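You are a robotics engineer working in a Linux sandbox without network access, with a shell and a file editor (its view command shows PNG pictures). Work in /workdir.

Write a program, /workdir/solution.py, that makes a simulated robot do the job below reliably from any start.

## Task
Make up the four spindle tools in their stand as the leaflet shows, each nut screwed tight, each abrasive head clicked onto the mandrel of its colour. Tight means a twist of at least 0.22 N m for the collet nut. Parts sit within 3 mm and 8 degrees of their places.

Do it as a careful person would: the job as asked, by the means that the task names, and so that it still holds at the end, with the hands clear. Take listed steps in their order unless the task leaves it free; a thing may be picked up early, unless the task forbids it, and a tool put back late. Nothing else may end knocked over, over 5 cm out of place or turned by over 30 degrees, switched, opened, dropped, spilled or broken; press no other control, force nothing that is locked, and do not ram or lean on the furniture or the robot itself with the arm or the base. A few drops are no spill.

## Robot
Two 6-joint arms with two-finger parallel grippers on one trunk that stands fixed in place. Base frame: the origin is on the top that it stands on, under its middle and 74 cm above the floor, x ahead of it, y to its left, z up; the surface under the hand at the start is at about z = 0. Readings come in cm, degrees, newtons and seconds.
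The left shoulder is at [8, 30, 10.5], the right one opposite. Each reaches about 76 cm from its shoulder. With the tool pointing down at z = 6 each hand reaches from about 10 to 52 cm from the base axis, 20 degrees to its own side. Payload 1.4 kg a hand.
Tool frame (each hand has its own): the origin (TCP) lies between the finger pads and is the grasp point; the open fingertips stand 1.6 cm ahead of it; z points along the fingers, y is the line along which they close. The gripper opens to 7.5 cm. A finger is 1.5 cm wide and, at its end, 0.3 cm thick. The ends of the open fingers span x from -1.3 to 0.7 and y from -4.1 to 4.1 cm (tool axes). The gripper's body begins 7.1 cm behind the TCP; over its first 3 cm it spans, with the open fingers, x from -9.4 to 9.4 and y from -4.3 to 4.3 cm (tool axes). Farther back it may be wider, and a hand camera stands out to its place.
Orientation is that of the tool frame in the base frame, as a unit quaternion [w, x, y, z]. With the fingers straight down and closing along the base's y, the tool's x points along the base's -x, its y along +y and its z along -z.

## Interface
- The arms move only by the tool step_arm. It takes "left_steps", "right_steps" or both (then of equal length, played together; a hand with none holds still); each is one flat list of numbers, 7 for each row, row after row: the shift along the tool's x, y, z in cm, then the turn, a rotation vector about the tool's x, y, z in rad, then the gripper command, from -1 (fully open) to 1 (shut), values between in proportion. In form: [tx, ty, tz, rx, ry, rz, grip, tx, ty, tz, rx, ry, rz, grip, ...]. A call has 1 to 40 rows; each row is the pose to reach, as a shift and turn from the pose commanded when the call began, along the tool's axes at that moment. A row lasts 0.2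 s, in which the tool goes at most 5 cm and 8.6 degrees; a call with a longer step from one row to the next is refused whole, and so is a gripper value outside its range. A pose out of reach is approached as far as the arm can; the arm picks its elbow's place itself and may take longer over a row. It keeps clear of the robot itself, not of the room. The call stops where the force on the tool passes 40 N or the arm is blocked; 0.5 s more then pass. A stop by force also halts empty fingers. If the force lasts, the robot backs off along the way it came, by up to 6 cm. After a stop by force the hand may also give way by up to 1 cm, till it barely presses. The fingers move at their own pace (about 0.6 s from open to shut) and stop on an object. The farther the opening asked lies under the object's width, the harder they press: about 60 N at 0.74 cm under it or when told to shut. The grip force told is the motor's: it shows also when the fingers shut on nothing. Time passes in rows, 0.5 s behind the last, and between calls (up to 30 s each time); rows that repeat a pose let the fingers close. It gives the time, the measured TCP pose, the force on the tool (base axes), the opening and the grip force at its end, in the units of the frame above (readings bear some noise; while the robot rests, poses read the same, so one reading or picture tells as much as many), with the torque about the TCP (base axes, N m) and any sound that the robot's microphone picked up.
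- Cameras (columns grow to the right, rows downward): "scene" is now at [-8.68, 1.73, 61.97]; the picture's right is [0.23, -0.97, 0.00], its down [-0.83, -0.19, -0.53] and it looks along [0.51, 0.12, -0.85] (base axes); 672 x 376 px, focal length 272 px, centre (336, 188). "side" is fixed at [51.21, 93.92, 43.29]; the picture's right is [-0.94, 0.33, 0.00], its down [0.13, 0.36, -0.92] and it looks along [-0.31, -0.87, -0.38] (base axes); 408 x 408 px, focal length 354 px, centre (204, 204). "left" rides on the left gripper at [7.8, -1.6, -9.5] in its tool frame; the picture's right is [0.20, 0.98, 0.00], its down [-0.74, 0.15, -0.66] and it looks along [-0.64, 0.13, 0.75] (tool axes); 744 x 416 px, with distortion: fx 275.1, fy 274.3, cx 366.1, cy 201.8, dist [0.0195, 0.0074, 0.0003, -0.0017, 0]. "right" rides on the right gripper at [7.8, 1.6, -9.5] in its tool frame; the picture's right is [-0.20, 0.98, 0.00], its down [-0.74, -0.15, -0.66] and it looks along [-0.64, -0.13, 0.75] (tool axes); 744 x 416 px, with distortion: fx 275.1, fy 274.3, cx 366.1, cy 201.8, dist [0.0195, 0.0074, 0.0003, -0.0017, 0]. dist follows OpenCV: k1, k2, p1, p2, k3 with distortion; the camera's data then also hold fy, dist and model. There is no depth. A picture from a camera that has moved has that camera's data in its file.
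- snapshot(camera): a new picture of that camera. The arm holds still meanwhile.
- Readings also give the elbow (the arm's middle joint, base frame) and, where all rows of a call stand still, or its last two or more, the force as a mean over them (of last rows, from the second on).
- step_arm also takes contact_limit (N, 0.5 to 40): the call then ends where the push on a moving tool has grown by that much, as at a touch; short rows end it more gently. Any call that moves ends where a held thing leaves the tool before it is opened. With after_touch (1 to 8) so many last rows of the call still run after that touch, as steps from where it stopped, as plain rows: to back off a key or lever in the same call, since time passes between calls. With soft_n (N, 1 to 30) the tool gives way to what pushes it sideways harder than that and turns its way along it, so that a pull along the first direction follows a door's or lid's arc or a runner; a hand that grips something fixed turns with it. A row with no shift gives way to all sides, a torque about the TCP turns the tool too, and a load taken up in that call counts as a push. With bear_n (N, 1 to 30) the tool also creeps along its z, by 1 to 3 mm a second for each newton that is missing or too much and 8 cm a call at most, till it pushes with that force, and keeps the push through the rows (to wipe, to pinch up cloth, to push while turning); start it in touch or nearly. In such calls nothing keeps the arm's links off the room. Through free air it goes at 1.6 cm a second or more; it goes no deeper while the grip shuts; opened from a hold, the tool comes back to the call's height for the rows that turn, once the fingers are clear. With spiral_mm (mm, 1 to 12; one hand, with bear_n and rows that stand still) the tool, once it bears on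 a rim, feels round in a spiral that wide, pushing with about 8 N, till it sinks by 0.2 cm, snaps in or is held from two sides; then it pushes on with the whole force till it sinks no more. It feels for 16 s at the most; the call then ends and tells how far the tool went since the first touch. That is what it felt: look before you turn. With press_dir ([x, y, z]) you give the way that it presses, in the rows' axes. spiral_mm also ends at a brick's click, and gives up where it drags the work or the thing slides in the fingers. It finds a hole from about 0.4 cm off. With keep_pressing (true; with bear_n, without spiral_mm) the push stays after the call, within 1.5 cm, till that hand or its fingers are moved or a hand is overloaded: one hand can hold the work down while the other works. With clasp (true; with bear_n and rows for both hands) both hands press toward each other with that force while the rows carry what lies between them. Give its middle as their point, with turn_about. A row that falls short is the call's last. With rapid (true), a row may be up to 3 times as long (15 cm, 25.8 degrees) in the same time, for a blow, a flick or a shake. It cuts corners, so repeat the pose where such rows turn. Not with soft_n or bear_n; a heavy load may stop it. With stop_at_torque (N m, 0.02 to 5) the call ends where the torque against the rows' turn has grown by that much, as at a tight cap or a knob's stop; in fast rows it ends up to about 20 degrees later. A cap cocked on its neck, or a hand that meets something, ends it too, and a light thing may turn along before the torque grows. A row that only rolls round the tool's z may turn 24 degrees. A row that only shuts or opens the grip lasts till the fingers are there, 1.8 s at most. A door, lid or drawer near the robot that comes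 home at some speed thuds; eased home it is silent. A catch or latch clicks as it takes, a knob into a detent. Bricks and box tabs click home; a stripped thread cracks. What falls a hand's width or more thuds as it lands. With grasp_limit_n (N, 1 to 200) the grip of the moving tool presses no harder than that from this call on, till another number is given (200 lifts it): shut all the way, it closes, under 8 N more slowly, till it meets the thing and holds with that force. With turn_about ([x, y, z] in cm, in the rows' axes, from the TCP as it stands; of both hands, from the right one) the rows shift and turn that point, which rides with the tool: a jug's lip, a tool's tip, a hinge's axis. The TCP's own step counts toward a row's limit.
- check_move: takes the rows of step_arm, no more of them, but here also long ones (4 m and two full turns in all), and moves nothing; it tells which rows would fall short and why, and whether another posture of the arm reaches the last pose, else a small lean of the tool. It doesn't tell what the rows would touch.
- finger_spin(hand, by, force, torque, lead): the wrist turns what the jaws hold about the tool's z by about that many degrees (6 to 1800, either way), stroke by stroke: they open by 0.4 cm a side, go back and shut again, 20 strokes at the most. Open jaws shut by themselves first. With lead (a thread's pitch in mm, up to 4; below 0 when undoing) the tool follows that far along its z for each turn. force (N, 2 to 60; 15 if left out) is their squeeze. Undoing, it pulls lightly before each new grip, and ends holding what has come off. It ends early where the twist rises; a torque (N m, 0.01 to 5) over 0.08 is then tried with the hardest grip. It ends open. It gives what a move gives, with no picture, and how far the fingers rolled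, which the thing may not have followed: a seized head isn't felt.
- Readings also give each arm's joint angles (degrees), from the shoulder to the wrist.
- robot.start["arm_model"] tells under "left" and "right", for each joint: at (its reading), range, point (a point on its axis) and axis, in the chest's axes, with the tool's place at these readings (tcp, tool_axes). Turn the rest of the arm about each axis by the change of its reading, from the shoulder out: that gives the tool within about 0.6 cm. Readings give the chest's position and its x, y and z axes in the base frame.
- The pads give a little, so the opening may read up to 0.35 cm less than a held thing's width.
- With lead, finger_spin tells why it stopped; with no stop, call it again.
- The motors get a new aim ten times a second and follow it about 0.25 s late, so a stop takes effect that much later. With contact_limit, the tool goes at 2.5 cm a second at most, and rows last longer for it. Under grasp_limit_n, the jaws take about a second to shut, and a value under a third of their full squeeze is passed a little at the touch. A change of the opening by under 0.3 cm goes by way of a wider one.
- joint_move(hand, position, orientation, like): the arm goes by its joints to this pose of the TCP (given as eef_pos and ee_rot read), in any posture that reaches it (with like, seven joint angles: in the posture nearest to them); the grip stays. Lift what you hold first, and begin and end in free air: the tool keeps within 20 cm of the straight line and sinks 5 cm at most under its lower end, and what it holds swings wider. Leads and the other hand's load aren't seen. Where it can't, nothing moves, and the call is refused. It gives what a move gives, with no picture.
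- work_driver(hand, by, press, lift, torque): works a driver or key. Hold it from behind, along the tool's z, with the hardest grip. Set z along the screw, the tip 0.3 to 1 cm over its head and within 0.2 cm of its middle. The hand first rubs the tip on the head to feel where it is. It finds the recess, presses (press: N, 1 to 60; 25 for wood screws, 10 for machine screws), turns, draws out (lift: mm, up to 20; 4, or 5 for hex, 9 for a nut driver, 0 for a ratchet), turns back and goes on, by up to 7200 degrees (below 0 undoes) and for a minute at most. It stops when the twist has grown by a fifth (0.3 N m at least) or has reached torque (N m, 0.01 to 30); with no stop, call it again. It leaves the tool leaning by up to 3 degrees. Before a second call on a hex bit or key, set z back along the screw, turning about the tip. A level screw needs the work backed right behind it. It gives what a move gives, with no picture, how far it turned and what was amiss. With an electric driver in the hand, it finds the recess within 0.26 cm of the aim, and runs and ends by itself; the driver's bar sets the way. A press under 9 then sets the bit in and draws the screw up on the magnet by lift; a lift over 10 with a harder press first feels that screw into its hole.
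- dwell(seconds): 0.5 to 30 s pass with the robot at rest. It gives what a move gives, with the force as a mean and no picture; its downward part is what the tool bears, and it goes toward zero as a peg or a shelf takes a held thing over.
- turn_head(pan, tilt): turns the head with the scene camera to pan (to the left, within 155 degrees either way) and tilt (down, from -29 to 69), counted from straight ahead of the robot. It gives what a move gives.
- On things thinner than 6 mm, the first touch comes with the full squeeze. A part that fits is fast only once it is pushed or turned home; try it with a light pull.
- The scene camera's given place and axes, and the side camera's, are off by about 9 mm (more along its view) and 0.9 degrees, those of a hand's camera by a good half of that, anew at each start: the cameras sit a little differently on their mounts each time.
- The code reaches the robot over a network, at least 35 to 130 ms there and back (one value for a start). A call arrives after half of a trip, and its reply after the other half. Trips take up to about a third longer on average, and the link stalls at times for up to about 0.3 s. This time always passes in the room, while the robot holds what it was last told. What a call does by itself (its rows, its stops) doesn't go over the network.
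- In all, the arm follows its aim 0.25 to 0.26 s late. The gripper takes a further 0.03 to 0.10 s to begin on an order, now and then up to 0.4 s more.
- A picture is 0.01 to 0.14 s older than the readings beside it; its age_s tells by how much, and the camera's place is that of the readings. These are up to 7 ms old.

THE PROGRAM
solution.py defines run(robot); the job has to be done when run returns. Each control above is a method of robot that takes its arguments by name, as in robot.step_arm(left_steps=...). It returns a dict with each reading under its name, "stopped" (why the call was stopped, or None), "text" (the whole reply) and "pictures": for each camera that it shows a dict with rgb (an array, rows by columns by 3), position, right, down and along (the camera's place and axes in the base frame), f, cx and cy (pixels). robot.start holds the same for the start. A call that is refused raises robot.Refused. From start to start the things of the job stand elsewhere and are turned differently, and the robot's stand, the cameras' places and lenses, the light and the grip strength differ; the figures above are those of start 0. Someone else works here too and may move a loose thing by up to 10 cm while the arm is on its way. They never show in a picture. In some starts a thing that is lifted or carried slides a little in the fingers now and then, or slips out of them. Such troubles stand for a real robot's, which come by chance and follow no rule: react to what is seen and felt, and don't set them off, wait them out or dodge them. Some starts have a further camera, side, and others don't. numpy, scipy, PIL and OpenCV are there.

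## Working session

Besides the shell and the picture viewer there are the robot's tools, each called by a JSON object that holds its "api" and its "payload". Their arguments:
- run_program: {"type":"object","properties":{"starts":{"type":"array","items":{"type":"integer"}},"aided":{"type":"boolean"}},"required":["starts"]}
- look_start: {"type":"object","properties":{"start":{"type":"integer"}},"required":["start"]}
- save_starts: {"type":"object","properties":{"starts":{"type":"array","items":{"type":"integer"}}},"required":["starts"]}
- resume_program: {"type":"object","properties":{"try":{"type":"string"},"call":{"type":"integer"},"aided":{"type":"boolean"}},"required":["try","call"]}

Start 0 reads:
t: 0.0
left_eef_pos: [39.93, 29.77, 11.13]
left_ee_rot: [0.004, -0.003, 1.0, -0.002]
left_contact_force: [-0.2, 0.2, 0.1]
left_torque: [-0.02, -0.01, 0.0]
left_gripper_width: 7.51
left_gripper_force: 0.0
left_joint angles: [0.2, 24.6, 0.0, 77.7, 77.4, 89.8, 0.5]
left_elbow: [18.99, 29.91, 34.5]
right_eef_pos: [39.82, -29.76, 13.1]
right_ee_rot: [0.001, 0.002, 1.0, 0.003]
right_contact_force: [-1.2, 0.9, -0.9]
right_torque: [-0.01, -0.01, 0.01]
right_gripper_width: 7.51
right_gripper_force: 0.0
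right_joint angles: [0.2, 24.8, 0.0, 72.8, 82.2, 89.7, 0.4]
right_elbow: [19.1, -29.99, 34.52]
chest position: [0.0, 0.01, 10.51]
chest axes: [[1.0, 0.0, 0.0], [0.0, 1.0, 0.0], [0.0, 0.0, 1.0]]
head pan, tilt: [13.2, 58.3]
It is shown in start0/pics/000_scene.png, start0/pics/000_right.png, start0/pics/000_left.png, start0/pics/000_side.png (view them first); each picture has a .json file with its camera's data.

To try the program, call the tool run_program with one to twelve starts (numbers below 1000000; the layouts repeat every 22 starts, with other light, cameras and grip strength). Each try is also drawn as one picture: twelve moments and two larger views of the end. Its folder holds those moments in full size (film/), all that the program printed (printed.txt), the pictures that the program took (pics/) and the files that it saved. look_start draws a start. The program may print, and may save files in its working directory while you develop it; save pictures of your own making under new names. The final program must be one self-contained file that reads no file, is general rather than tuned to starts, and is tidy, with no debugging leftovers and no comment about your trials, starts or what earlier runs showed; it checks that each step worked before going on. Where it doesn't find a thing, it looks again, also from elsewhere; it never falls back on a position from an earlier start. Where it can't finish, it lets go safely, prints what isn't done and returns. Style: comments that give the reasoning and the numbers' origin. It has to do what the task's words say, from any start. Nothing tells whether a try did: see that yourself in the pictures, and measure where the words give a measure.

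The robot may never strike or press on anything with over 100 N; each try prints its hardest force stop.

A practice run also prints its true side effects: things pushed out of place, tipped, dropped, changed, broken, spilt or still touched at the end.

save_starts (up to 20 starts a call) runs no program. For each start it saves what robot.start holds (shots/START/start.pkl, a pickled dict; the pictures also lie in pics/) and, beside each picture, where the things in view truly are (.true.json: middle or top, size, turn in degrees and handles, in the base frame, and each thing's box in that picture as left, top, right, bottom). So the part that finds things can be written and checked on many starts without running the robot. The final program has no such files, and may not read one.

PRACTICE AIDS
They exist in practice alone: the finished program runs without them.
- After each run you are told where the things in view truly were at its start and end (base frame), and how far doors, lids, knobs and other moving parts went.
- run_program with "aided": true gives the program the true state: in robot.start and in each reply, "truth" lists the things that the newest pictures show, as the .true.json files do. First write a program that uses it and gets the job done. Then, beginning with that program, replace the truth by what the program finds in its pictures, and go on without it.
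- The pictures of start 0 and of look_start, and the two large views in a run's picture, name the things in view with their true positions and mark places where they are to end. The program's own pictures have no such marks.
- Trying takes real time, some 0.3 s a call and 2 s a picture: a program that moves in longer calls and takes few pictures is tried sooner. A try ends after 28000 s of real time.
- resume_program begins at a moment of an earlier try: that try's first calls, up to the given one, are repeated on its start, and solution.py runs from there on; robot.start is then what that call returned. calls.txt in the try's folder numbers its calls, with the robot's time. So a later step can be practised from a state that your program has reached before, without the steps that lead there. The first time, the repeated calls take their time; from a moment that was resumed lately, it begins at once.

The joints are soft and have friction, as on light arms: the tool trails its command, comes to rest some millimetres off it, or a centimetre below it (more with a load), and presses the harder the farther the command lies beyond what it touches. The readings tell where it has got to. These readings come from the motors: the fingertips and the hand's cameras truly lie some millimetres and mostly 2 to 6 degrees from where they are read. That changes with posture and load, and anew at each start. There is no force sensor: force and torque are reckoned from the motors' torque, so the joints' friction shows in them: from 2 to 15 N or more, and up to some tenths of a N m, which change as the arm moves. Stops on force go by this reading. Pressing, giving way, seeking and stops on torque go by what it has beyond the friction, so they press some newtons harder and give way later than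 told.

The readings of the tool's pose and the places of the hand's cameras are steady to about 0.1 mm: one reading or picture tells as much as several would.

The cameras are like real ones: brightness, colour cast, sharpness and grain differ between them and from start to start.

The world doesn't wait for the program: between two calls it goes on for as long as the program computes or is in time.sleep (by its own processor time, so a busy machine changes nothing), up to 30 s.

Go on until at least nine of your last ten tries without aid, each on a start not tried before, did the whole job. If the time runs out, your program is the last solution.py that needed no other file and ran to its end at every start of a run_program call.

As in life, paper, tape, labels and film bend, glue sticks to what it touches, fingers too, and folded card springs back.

```bash
cd /workdir; ls -laR . | head -60; cat start0/pics/*.json; nproc; free -g
```

```text
.:
total 16
drwxr-xr-x  4 agent agent 4096 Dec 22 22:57 .
drwxr-xr-x 22 root  root  4096 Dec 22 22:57 ..
drwxr-xr-x  2 agent agent 4096 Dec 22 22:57 pics
drwxr-xr-x  3 agent agent 4096 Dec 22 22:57 start0

./pics:
total 8
drwxr-xr-x 2 agent agent 4096 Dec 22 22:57 .
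drwxr-xr-x 4 agent agent 4096 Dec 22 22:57 ..

./start0:
total 12
drwxr-xr-x 3 agent agent 4096 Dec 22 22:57 .
drwxr-xr-x 4 agent agent 4096 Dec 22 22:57 ..
drwxr-xr-x 2 agent agent 4096 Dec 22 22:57 pics

./start0/pics:
total 1352
drwxr-xr-x 2 agent agent   4096 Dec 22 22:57 .
drwxr-xr-x 3 agent agent   4096 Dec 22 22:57 ..
-rw-r--r-- 1 agent agent    270 Jan  1  1970 000_left.json
-rw-r--r-- 1 agent agent 372912 Jan  1  1970 000_left.png
-rw-r--r-- 1 agent agent    275 Jan  1  1970 000_right.json
-rw-r--r-- 1 agent agent 394279 Jan  1  1970 000_right.png
-rw-r--r-- 1 agent agent    194 Jan  1  1970 000_scene.json
-rw-r--r-- 1 agent agent 349407 Jan  1  1970 000_scene.png
-rw-r--r-- 1 agent agent    194 Jan  1  1970 000_side.json
-rw-r--r-- 1 agent agent 232599 Jan  1  1970 000_side.png
{"position": [32.21, 28.08, 20.59], "right": [-0.2086, 0.978, -0.0051], "down": [0.7337, 0.16, 0.6604], "along": [0.6467, 0.134, -0.7509], "f": 275.1, "cx": 366.1, "cy": 201.8, "fy": 274.3, "dist": [0.0195, 0.0074, 0.0003, -0.0017, 0], "model": "radial", "age_s": 0.031}{"position": [31.99, -28.09, 22.58], "right": [0.2045, 0.9788, 0.0061], "down": [0.7367, -0.1581, 0.6575], "along": [0.6445, -0.1299, -0.7535], "f": 275.1, "cx": 366.1, "cy": 201.8, "fy": 274.3, "dist": [0.0195, 0.0074, 0.0003, -0.0017, 0], "model": "radial", "age_s": 0.023}{"position": [-8.68, 1.73, 61.97], "right": [0.2289, -0.9734, 0.0], "down": [-0.8282, -0.1948, -0.5254], "along": [0.5115, 0.1203, -0.8508], "f": 271.9, "cx": 336.0, "cy": 188.0, "age_s": 0.044}{"position": [51.21, 93.92, 43.29], "right": [-0.9436, 0.3312, 0.0], "down": [0.127, 0.3619, -0.9235], "along": [-0.3058, -0.8714, -0.3835], "f": 353.7, "cx": 204.0, "cy": 204.0, "age_s": 0.114}2
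               total        used        free      shared  buff/cache   available
Mem:               3           0           3           0           0           3
Swap:              0           0           0
```

View /workdir/start0/pics/000_scene.png

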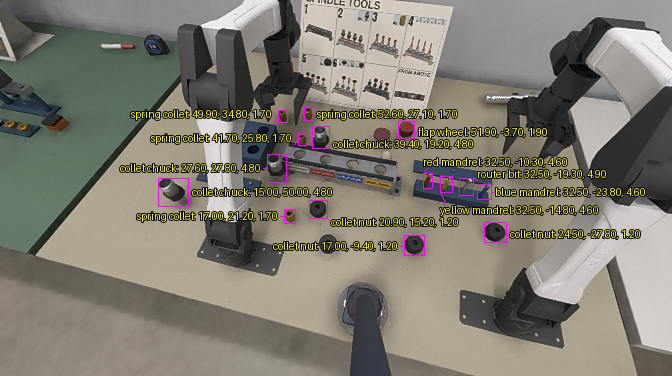

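View /workdir/start0/pics/000_right.png

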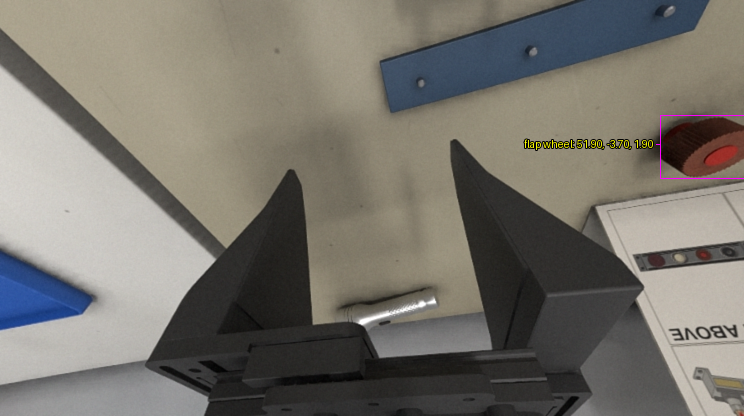

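View /workdir/start0/pics/000_left.png

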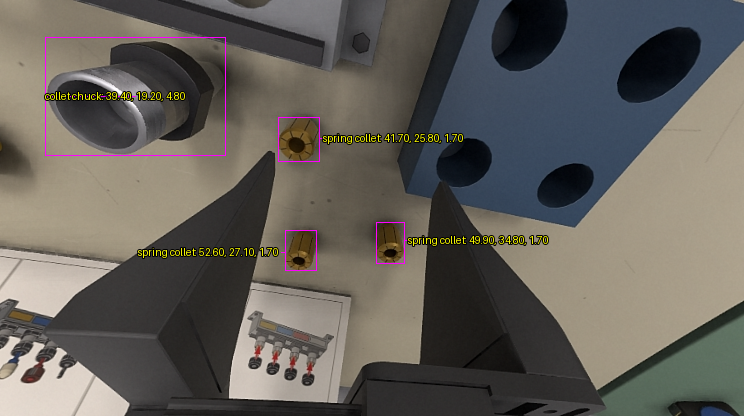

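View /workdir/start0/pics/000_side.png

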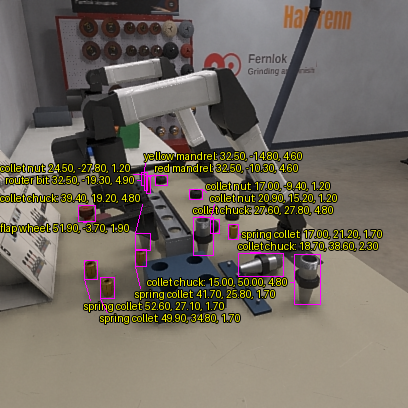

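{"api": "save_starts", "payload": {"starts": [0,1,2,3,4,5,6,7,8,9,10,11,12,13,14,15,16,17,18,19]}}

```text
shots/0: start.pkl, pics/000_scene.true.json, pics/000_right.true.json, pics/000_left.true.json, pics/000_side.true.json
shots/1: start.pkl, pics/000_scene.true.json, pics/000_right.true.json, pics/000_left.true.json, pics/000_side.true.json
shots/2: start.pkl, pics/000_scene.true.json, pics/000_right.true.json, pics/000_left.true.json, pics/000_side.true.json
shots/3: start.pkl, pics/000_scene.true.json, pics/000_right.true.json, pics/000_left.true.json, pics/000_side.true.json
shots/4: start.pkl, pics/000_scene.true.json, pics/000_right.true.json, pics/000_left.true.json, pics/000_side.true.json
shots/5: start.pkl, pics/000_scene.true.json, pics/000_right.true.json, pics/000_left.true.json, pics/000_side.true.json
shots/6: start.pkl, pics/000_scene.true.json, pics/000_right.true.json, pics/000_left.true.json, pics/000_side.true.json
shots/7: start.pkl, pics/000_scene.true.json, pics/000_right.true.json, pics/000_left.true.json, pics/000_side.true.json
shots/8: start.pkl, pics/000_scene.true.json, pics/000_right.true.json, pics/000_left.true.json, pics/000_side.true.json
shots/9: start.pkl, pics/000_scene.true.json, pics/000_right.true.json, pics/000_left.true.json, pics/000_side.true.json
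shots/10: start.pkl, pics/000_scene.true.json, pics/000_right.true.json, pics/000_left.true.json, pics/000_side.true.json
shots/11: start.pkl, pics/000_scene.true.json, pics/000_right.true.json, pics/000_left.true.json, pics/000_side.true.json
shots/12: start.pkl, pics/000_scene.true.json, pics/000_right.true.json, pics/000_left.true.json, pics/000_side.true.json
shots/13: start.pkl, pics/000_scene.true.json, pics/000_right.true.json, pics/000_left.true.json, pics/000_side.true.json
shots/14: start.pkl, pics/000_scene.true.json, pics/000_right.true.json, pics/000_left.true.json, pics/000_side.true.json
shots/15: start.pkl, pics/000_scene.true.json, pics/000_right.true.json, pics/000_left.true.json, pics/000_side.true.json
shots/16: start.pkl, pics/000_scene.true.json, pics/000_right.true.json, pics/000_left.true.json, pics/000_side.true.json
shots/17: start.pkl, pics/000_scene.true.json, pics/000_right.true.json, pics/000_left.true.json, pics/000_side.true.json
shots/18: start.pkl, pics/000_scene.true.json, pics/000_right.true.json, pics/000_left.true.json, pics/000_side.true.json
shots/19: start.pkl, pics/000_scene.true.json, pics/000_right.true.json, pics/000_left.true.json, pics/000_side.true.json
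```

{"api": "save_starts", "payload": {"starts": [20,21]}}

```text
shots/20: start.pkl, pics/000_scene.true.json, pics/000_right.true.json, pics/000_left.true.json, pics/000_side.true.json
shots/21: start.pkl, pics/000_scene.true.json, pics/000_right.true.json, pics/000_left.true.json, pics/000_side.true.json
```

```bash
cd /workdir; ls shots/0 shots/0/pics; cat shots/0/pics/000_scene.true.json; echo; cat shots/0/pics/000_side.true.json; echo; python3 -c "
import pickle
s=pickle.load(open('shots/0/start.pkl','rb'))
for k,v in s.items():
    if k=='pictures':
        for c,p in v.items(): print(c,{a:(b if a!='rgb' else b.shape) for a,b in p.items()})
    else: print(k,repr(v))
"; python3 --version; pip list 2>/dev/null
```

```text
shots/0:
pics
start.pkl

shots/0/pics:
000_left.json
000_left.png
000_left.true.json
000_right.json
000_right.png
000_right.true.json
000_scene.json
000_scene.png
000_scene.true.json
000_side.json
000_side.png
000_side.true.json
{"time_s": 0.0, "things": [{"name": "collet chuck", "centre": [18.7, 38.6, 2.3], "size": [4.6, 3.8, 9.6], "yaw": 91.0, "tilt": 90, "foot_top_z": [-0.2, 4.8]}, {"name": "spring collet", "centre": [17.0, 21.2, 1.7], "size": [2.4, 2.3, 3.3], "yaw": 122.0, "tilt": 0, "foot_top_z": [0.0, 3.3], "box": [284, 209, 295, 223]}, {"name": "router bit", "centre": [32.5, -19.3, 4.9], "size": [1.0, 1.0, 9.0], "yaw": -90.0, "tilt": 0, "foot_top_z": [0.4, 9.4], "box": [459, 178, 473, 195]}, {"name": "collet chuck", "centre": [15.0, 50.0, 4.8], "size": [4.6, 3.8, 9.6], "yaw": 75.0, "tilt": 0, "foot_top_z": [0.0, 9.6], "box": [158, 178, 188, 206]}, {"name": "spring collet", "centre": [41.7, 25.8, 1.7], "size": [2.4, 2.3, 3.3], "yaw": 115.0, "tilt": 0, "foot_top_z": [0.0, 3.3], "box": [298, 133, 307, 145]}, {"name": "red mandrel", "centre":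 [32.5, -10.3, 4.6], "size": [1.0, 1.0, 8.3], "yaw": -90.0, "tilt": 0, "foot_top_z": [0.4, 8.7], "box": [423, 173, 432, 188]}, {"name": "collet chuck", "centre": [27.6, 27.8, 4.8], "size": [4.6, 3.8, 9.6], "yaw": -82.0, "tilt": 0, "foot_top_z": [0.0, 9.6], "box": [267, 154, 286, 182]}, {"name": "spring collet", "centre": [52.6, 27.1, 1.7], "size": [2.4, 2.3, 3.3], "yaw": 142.0, "tilt": 0, "foot_top_z": [0.0, 3.3], "box": [304, 107, 313, 120]}, {"name": "blue mandrel", "centre": [32.5, -23.8, 4.6], "size": [1.0, 1.0, 8.3], "yaw": -90.0, "tilt": 0, "foot_top_z": [0.4, 8.7], "box": [477, 184, 491, 199]}, {"name": "collet chuck", "centre": [39.4, 19.2, 4.8], "size": [4.6, 3.8, 9.6], "yaw": 163.0, "tilt": 0, "foot_top_z": [0.0, 9.6], "box": [312, 126, 329, 148]}, {"name": "spring collet", "centre": [49.9, 34.8, 1.7], "size": [2.4, 2.3, 3.3], "yaw": 81.0, "tilt": 0, "foot_top_z": [0.0, 3.3], "box": [278, 110, 287, 122]}, {"name": "yellow mandrel", "centre": [32.5, -14.8, 4.6], "size": [1.0, 1.0, 8.3], "yaw": -90.0, "tilt": 0, "foot_top_z": [0.4, 8.7], "box": [440, 176, 452, 192]}, {"name": "collet nut", "centre": [20.9, 15.2, 1.2], "size": [4.2, 4.2, 2.3], "yaw": 103.0, "tilt": 0, "foot_top_z": [0.0, 2.3], "box": [309, 200, 327, 218]}, {"name": "collet nut", "centre": [17.0, -9.4, 1.2], "size": [4.2, 4.2, 2.3], "yaw": -7.0, "tilt": 0, "foot_top_z": [0.0, 2.3], "box": [404, 235, 424, 255]}, {"name": "flap wheel", "centre": [51.9, -3.7, 1.9], "size": [4.4, 4.4, 3.8], "yaw": 93.0, "tilt": 0, "foot_top_z": [0.0, 3.8], "box": [398, 121, 414, 138]}, {"name": "collet nut", "centre": [24.5, -27.8, 1.2], "size": [4.2, 4.2, 2.3], "yaw": -154.0, "tilt": 0, "foot_top_z": [0.0, 2.3], "box": [484, 222, 506, 242]}]}
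{"time_s": 0.0, "things": [{"name": "collet chuck", "centre": [18.7, 38.6, 2.3], "size": [4.6, 3.8, 9.6], "yaw": 91.0, "tilt": 90, "foot_top_z": [-0.2, 4.8], "box": [238, 253, 283, 276]}, {"name": "spring collet", "centre": [17.0, 21.2, 1.7], "size": [2.4, 2.3, 3.3], "yaw": 122.0, "tilt": 0, "foot_top_z": [0.0, 3.3], "box": [228, 224, 238, 239]}, {"name": "router bit", "centre": [32.5, -19.3, 4.9], "size": [1.0, 1.0, 9.0], "yaw": -90.0, "tilt": 0, "foot_top_z": [0.4, 9.4], "box": [141, 172, 144, 185]}, {"name": "collet chuck", "centre": [15.0, 50.0, 4.8], "size": [4.6, 3.8, 9.6], "yaw": 75.0, "tilt": 0, "foot_top_z": [0.0, 9.6], "box": [294, 254, 320, 304]}, {"name": "spring collet", "centre": [41.7, 25.8, 1.7], "size": [2.4, 2.3, 3.3], "yaw": 115.0, "tilt": 0, "foot_top_z": [0.0, 3.3], "box": [135, 249, 146, 266]}, {"name": "red mandrel", "centre": [32.5, -10.3, 4.6], "size": [1.0, 1.0, 8.3], "yaw": -90.0, "tilt": 0, "foot_top_z": [0.4, 8.7], "box": [146, 176, 150, 193]}, {"name": "collet chuck", "centre": [27.6, 27.8, 4.8], "size": [4.6, 3.8, 9.6], "yaw": -82.0, "tilt": 0, "foot_top_z": [0.0, 9.6], "box": [193, 217, 213, 255]}, {"name": "spring collet", "centre": [52.6, 27.1, 1.7], "size": [2.4, 2.3, 3.3], "yaw": 142.0, "tilt": 0, "foot_top_z": [0.0, 3.3], "box": [84, 260, 97, 279]}, {"name": "blue mandrel", "centre": [32.5, -23.8, 4.6], "size": [1.0, 1.0, 8.3], "yaw": -90.0, "tilt": 0, "foot_top_z": [0.4, 8.7]}, {"name": "collet chuck", "centre": [39.4, 19.2, 4.8], "size": [4.6, 3.8, 9.6], "yaw": 163.0, "tilt": 0, "foot_top_z": [0.0, 9.6], "box": [135, 233, 150, 250]}, {"name": "spring collet", "centre": [49.9, 34.8, 1.7], "size": [2.4, 2.3, 3.3], "yaw": 81.0, "tilt": 0, "foot_top_z": [0.0, 3.3], "box": [100, 277, 114, 298]}, {"name": "yellow mandrel", "centre": [32.5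, -14.8, 4.6], "size": [1.0, 1.0, 8.3], "yaw": -90.0, "tilt": 0, "foot_top_z": [0.4, 8.7], "box": [144, 172, 147, 190]}, {"name": "collet nut", "centre": [20.9, 15.2, 1.2], "size": [4.2, 4.2, 2.3], "yaw": 103.0, "tilt": 0, "foot_top_z": [0.0, 2.3], "box": [210, 219, 219, 233]}, {"name": "collet nut", "centre": [17.0, -9.4, 1.2], "size": [4.2, 4.2, 2.3], "yaw": -7.0, "tilt": 0, "foot_top_z": [0.0, 2.3], "box": [189, 189, 202, 199]}, {"name": "flap wheel", "centre": [51.9, -3.7, 1.9], "size": [4.4, 4.4, 3.8], "yaw": 93.0, "tilt": 0, "foot_top_z": [0.0, 3.8], "box": [78, 205, 95, 221]}, {"name": "collet nut", "centre": [24.5, -27.8, 1.2], "size": [4.2, 4.2, 2.3], "yaw": -154.0, "tilt": 0, "foot_top_z": [0.0, 2.3], "box": [155, 175, 167, 185]}]}
stopped None
text 't: 0.0\nleft_eef_pos: [39.93, 29.77, 11.13]\nleft_ee_rot: [0.004, -0.003, 1.0, -0.002]\nleft_contact_force: [-0.2, 0.2, 0.1]\nleft_torque: [-0.02, -0.01, 0.0]\nleft_gripper_width: 7.51\nleft_gripper_force: 0.0\nleft_joint angles: [0.2, 24.6, 0.0, 77.7, 77.4, 89.8, 0.5]\nleft_elbow: [18.99, 29.91, 34.5]\nright_eef_pos: [39.82, -29.76, 13.1]\nright_ee_rot: [0.001, 0.002, 1.0, 0.003]\nright_contact_force: [-1.2, 0.9, -0.9]\nright_torque: [-0.01, -0.01, 0.01]\nright_gripper_width: 7.51\nright_gripper_force: 0.0\nright_joint angles: [0.2, 24.8, 0.0, 72.8, 82.2, 89.7, 0.4]\nright_elbow: [19.1, -29.99, 34.52]\nchest position: [0.0, 0.01, 10.51]\nchest axes: [[1.0, 0.0, 0.0], [0.0, 1.0, 0.0], [0.0, 0.0, 1.0]]\nhead pan, tilt: [13.2, 58.3]'
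t 0.0
left_eef_pos [39.93, 29.77, 11.13]
left_ee_rot [0.004, -0.003, 1.0, -0.002]
left_contact_force [-0.2, 0.2, 0.1]
left_torque [-0.02, -0.01, 0.0]
left_gripper_width 7.51
left_gripper_force 0.0
left_joint angles [0.2, 24.6, 0.0, 77.7, 77.4, 89.8, 0.5]
left_elbow [18.99, 29.91, 34.5]
right_eef_pos [39.82, -29.76, 13.1]
right_ee_rot [0.001, 0.002, 1.0, 0.003]
right_contact_force [-1.2, 0.9, -0.9]
right_torque [-0.01, -0.01, 0.01]
right_gripper_width 7.51
right_gripper_force 0.0
right_joint angles [0.2, 24.8, 0.0, 72.8, 82.2, 89.7, 0.4]
right_elbow [19.1, -29.99, 34.52]
chest position [0.0, 0.01, 10.51]
chest axes [[1.0, 0.0, 0.0], [0.0, 1.0, 0.0], [0.0, 0.0, 1.0]]
head pan, tilt [13.2, 58.3]
scene {'position': array([-8.68,  1.73, 61.97]), 'right': array([ 0.2289, -0.9734,  0.    ]), 'down': array([-0.8282, -0.1948, -0.5254]), 'along': array([ 0.5115,  0.1203, -0.8508]), 'f': 271.9, 'cx': 336.0, 'cy': 188.0, 'age_s': 0.044, 'rgb': (376, 672, 3)}
right {'position': array([ 31.99, -28.09,  22.58]), 'right': array([0.2045, 0.9788, 0.0061]), 'down': array([ 0.7367, -0.1581,  0.6575]), 'along': array([ 0.6445, -0.1299, -0.7535]), 'f': 275.1, 'cx': 366.1, 'cy': 201.8, 'fy': 274.3, 'dist': array([ 0.0195,  0.0074,  0.0003, -0.0017,  0.    ]), 'model': 'radial', 'age_s': 0.023, 'rgb': (416, 744, 3)}
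left {'position': array([32.21, 28.08, 20.59]), 'right': array([-0.2086,  0.978 , -0.0051]), 'down': array([0.7337, 0.16  , 0.6604]), 'along': array([ 0.6467,  0.134 , -0.7509]), 'f': 275.1, 'cx': 366.1, 'cy': 201.8, 'fy': 274.3, 'dist': array([ 0.0195,  0.0074,  0.0003, -0.0017,  0.    ]), 'model': 'radial', 'age_s': 0.031, 'rgb': (416, 744, 3)}
side {'position': array([51.21, 93.92, 43.29]), 'right': array([-0.9436,  0.3312,  0.    ]), 'down': array([ 0.127 ,  0.3619, -0.9235]), 'along': array([-0.3058, -0.8714, -0.3835]), 'f': 353.7, 'cx': 204.0, 'cy': 204.0, 'age_s': 0.114, 'rgb': (408, 408, 3)}
arm_model {'left': {'at': [0.22, 24.56, 0.0, 77.66, 77.41, 89.77, 0.49], 'range': [[-148.0, 173.0], [-88.0, 118.0], [0.0, 0.0], [2.0, 175.0], [-88.0, 88.0], [2.0, 178.0], [-118.0, 118.0]], 'point': [[6.0, 30.0, -4.09], [8.0, 29.99, 0.0], [8.0, 29.99, 0.0], [18.97, 29.95, 24.02], [44.19, 29.85, 24.69], [48.18, 29.84, 17.32], [44.26, 29.84, 13.76]], 'axis': [[0.0, 0.0, -1.0], [0.0038, 1.0, 0.0], [0.0, 0.0, 0.0], [0.0038, 1.0, 0.0], [0.0038, 1.0, 0.0], [1.0, -0.0038, 0.0065], [-0.0064, 0.004, 1.0]], 'slides': [False, False, False, False, False, False, False], 'tcp': [39.94, 29.77, 0.63], 'tool_axes': [[-1.0, -0.0047, -0.0064], [-0.0047, 1.0, -0.004], [0.0064, -0.004, -1.0]]}, 'right': {'at': [0.2, 24.83, 0.0, 72.83, 82.2, 89.67, 0.38], 'range': [[-148.0, 173.0], [-88.0, 118.0], [0.0, 0.0], [2.0, 175.0], [-88.0, 88.0], [2.0, 178.0], [-118.0, 118.0]], 'point': [[6.0, -30.0, -4.09], [8.0, -29.99, 0.0], [8.0, -29.99, 0.0], [19.09, -29.95, 23.96], [44.17, -29.86, 26.64], [48.14, -29.85, 19.25], [44.2, -29.84, 15.71]], 'axis': [[0.0, 0.0, 1.0], [-0.0036, 1.0, 0.0], [0.0, 0.0, 0.0], [-0.0036, 1.0, 0.0], [-0.0036, 1.0, 0.0], [-1.0, -0.0036, -0.0025], [0.0025, 0.0057, -1.0]], 'slides': [False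, False, False, False, False, False, False], 'tcp': [39.83, -29.75, 2.6], 'tool_axes': [[-1.0, 0.0031, -0.0025], [0.0031, 1.0, 0.0057], [0.0025, 0.0057, -1.0]]}}
Python 3.13.15
```

View /workdir/tmp/a.png

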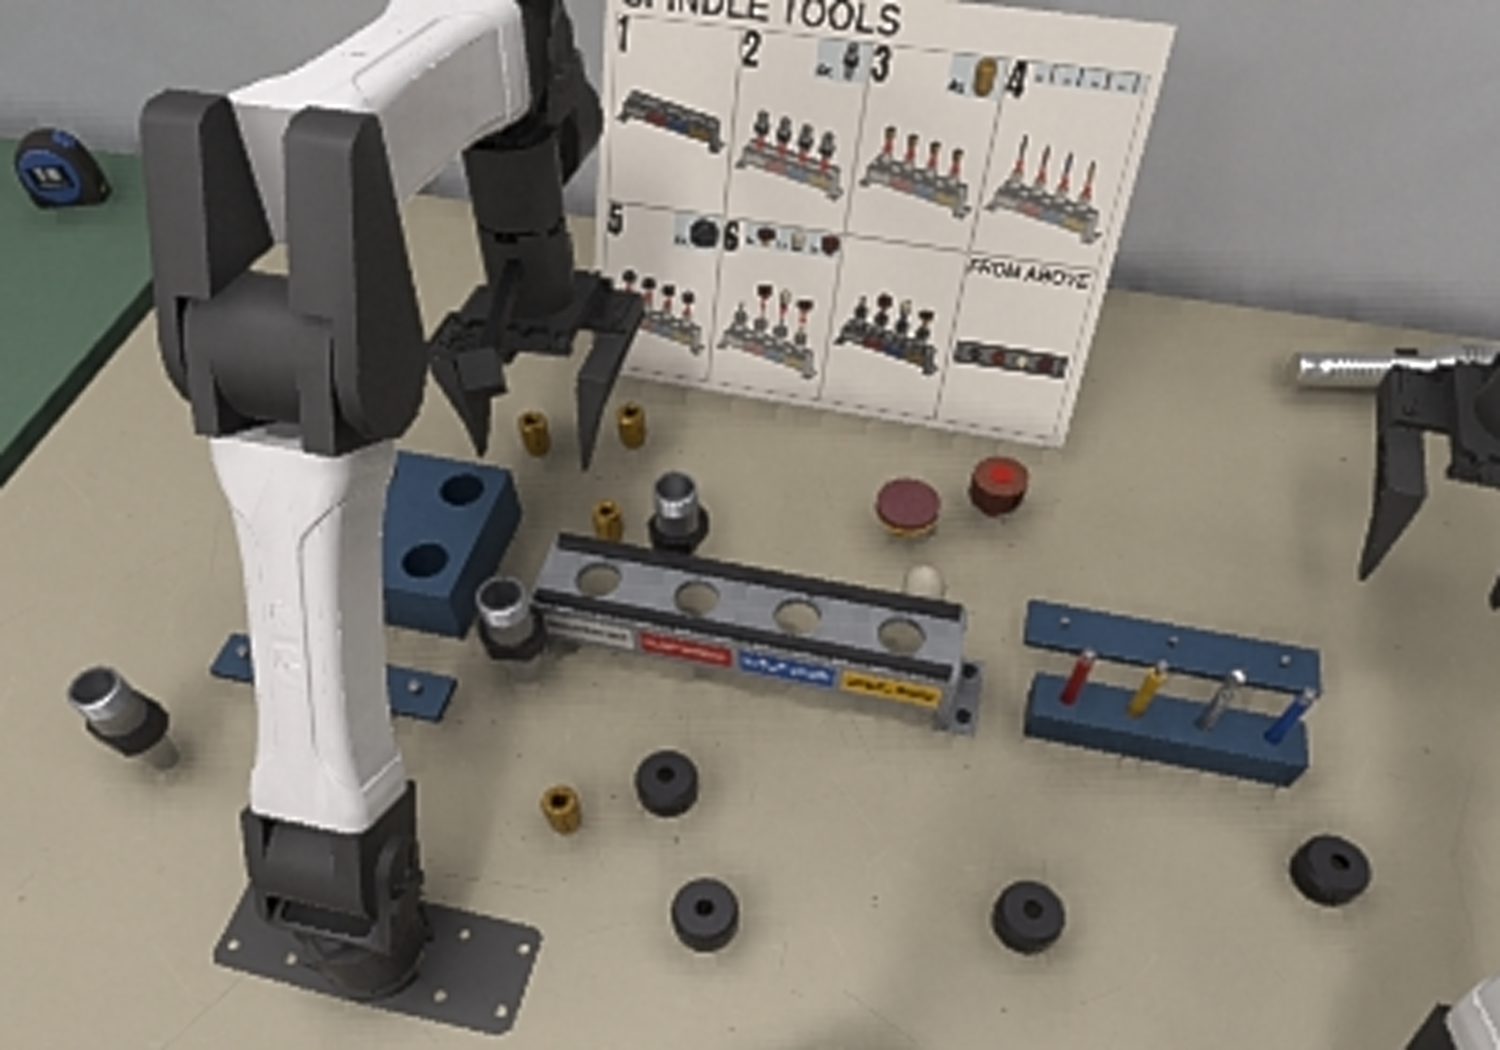

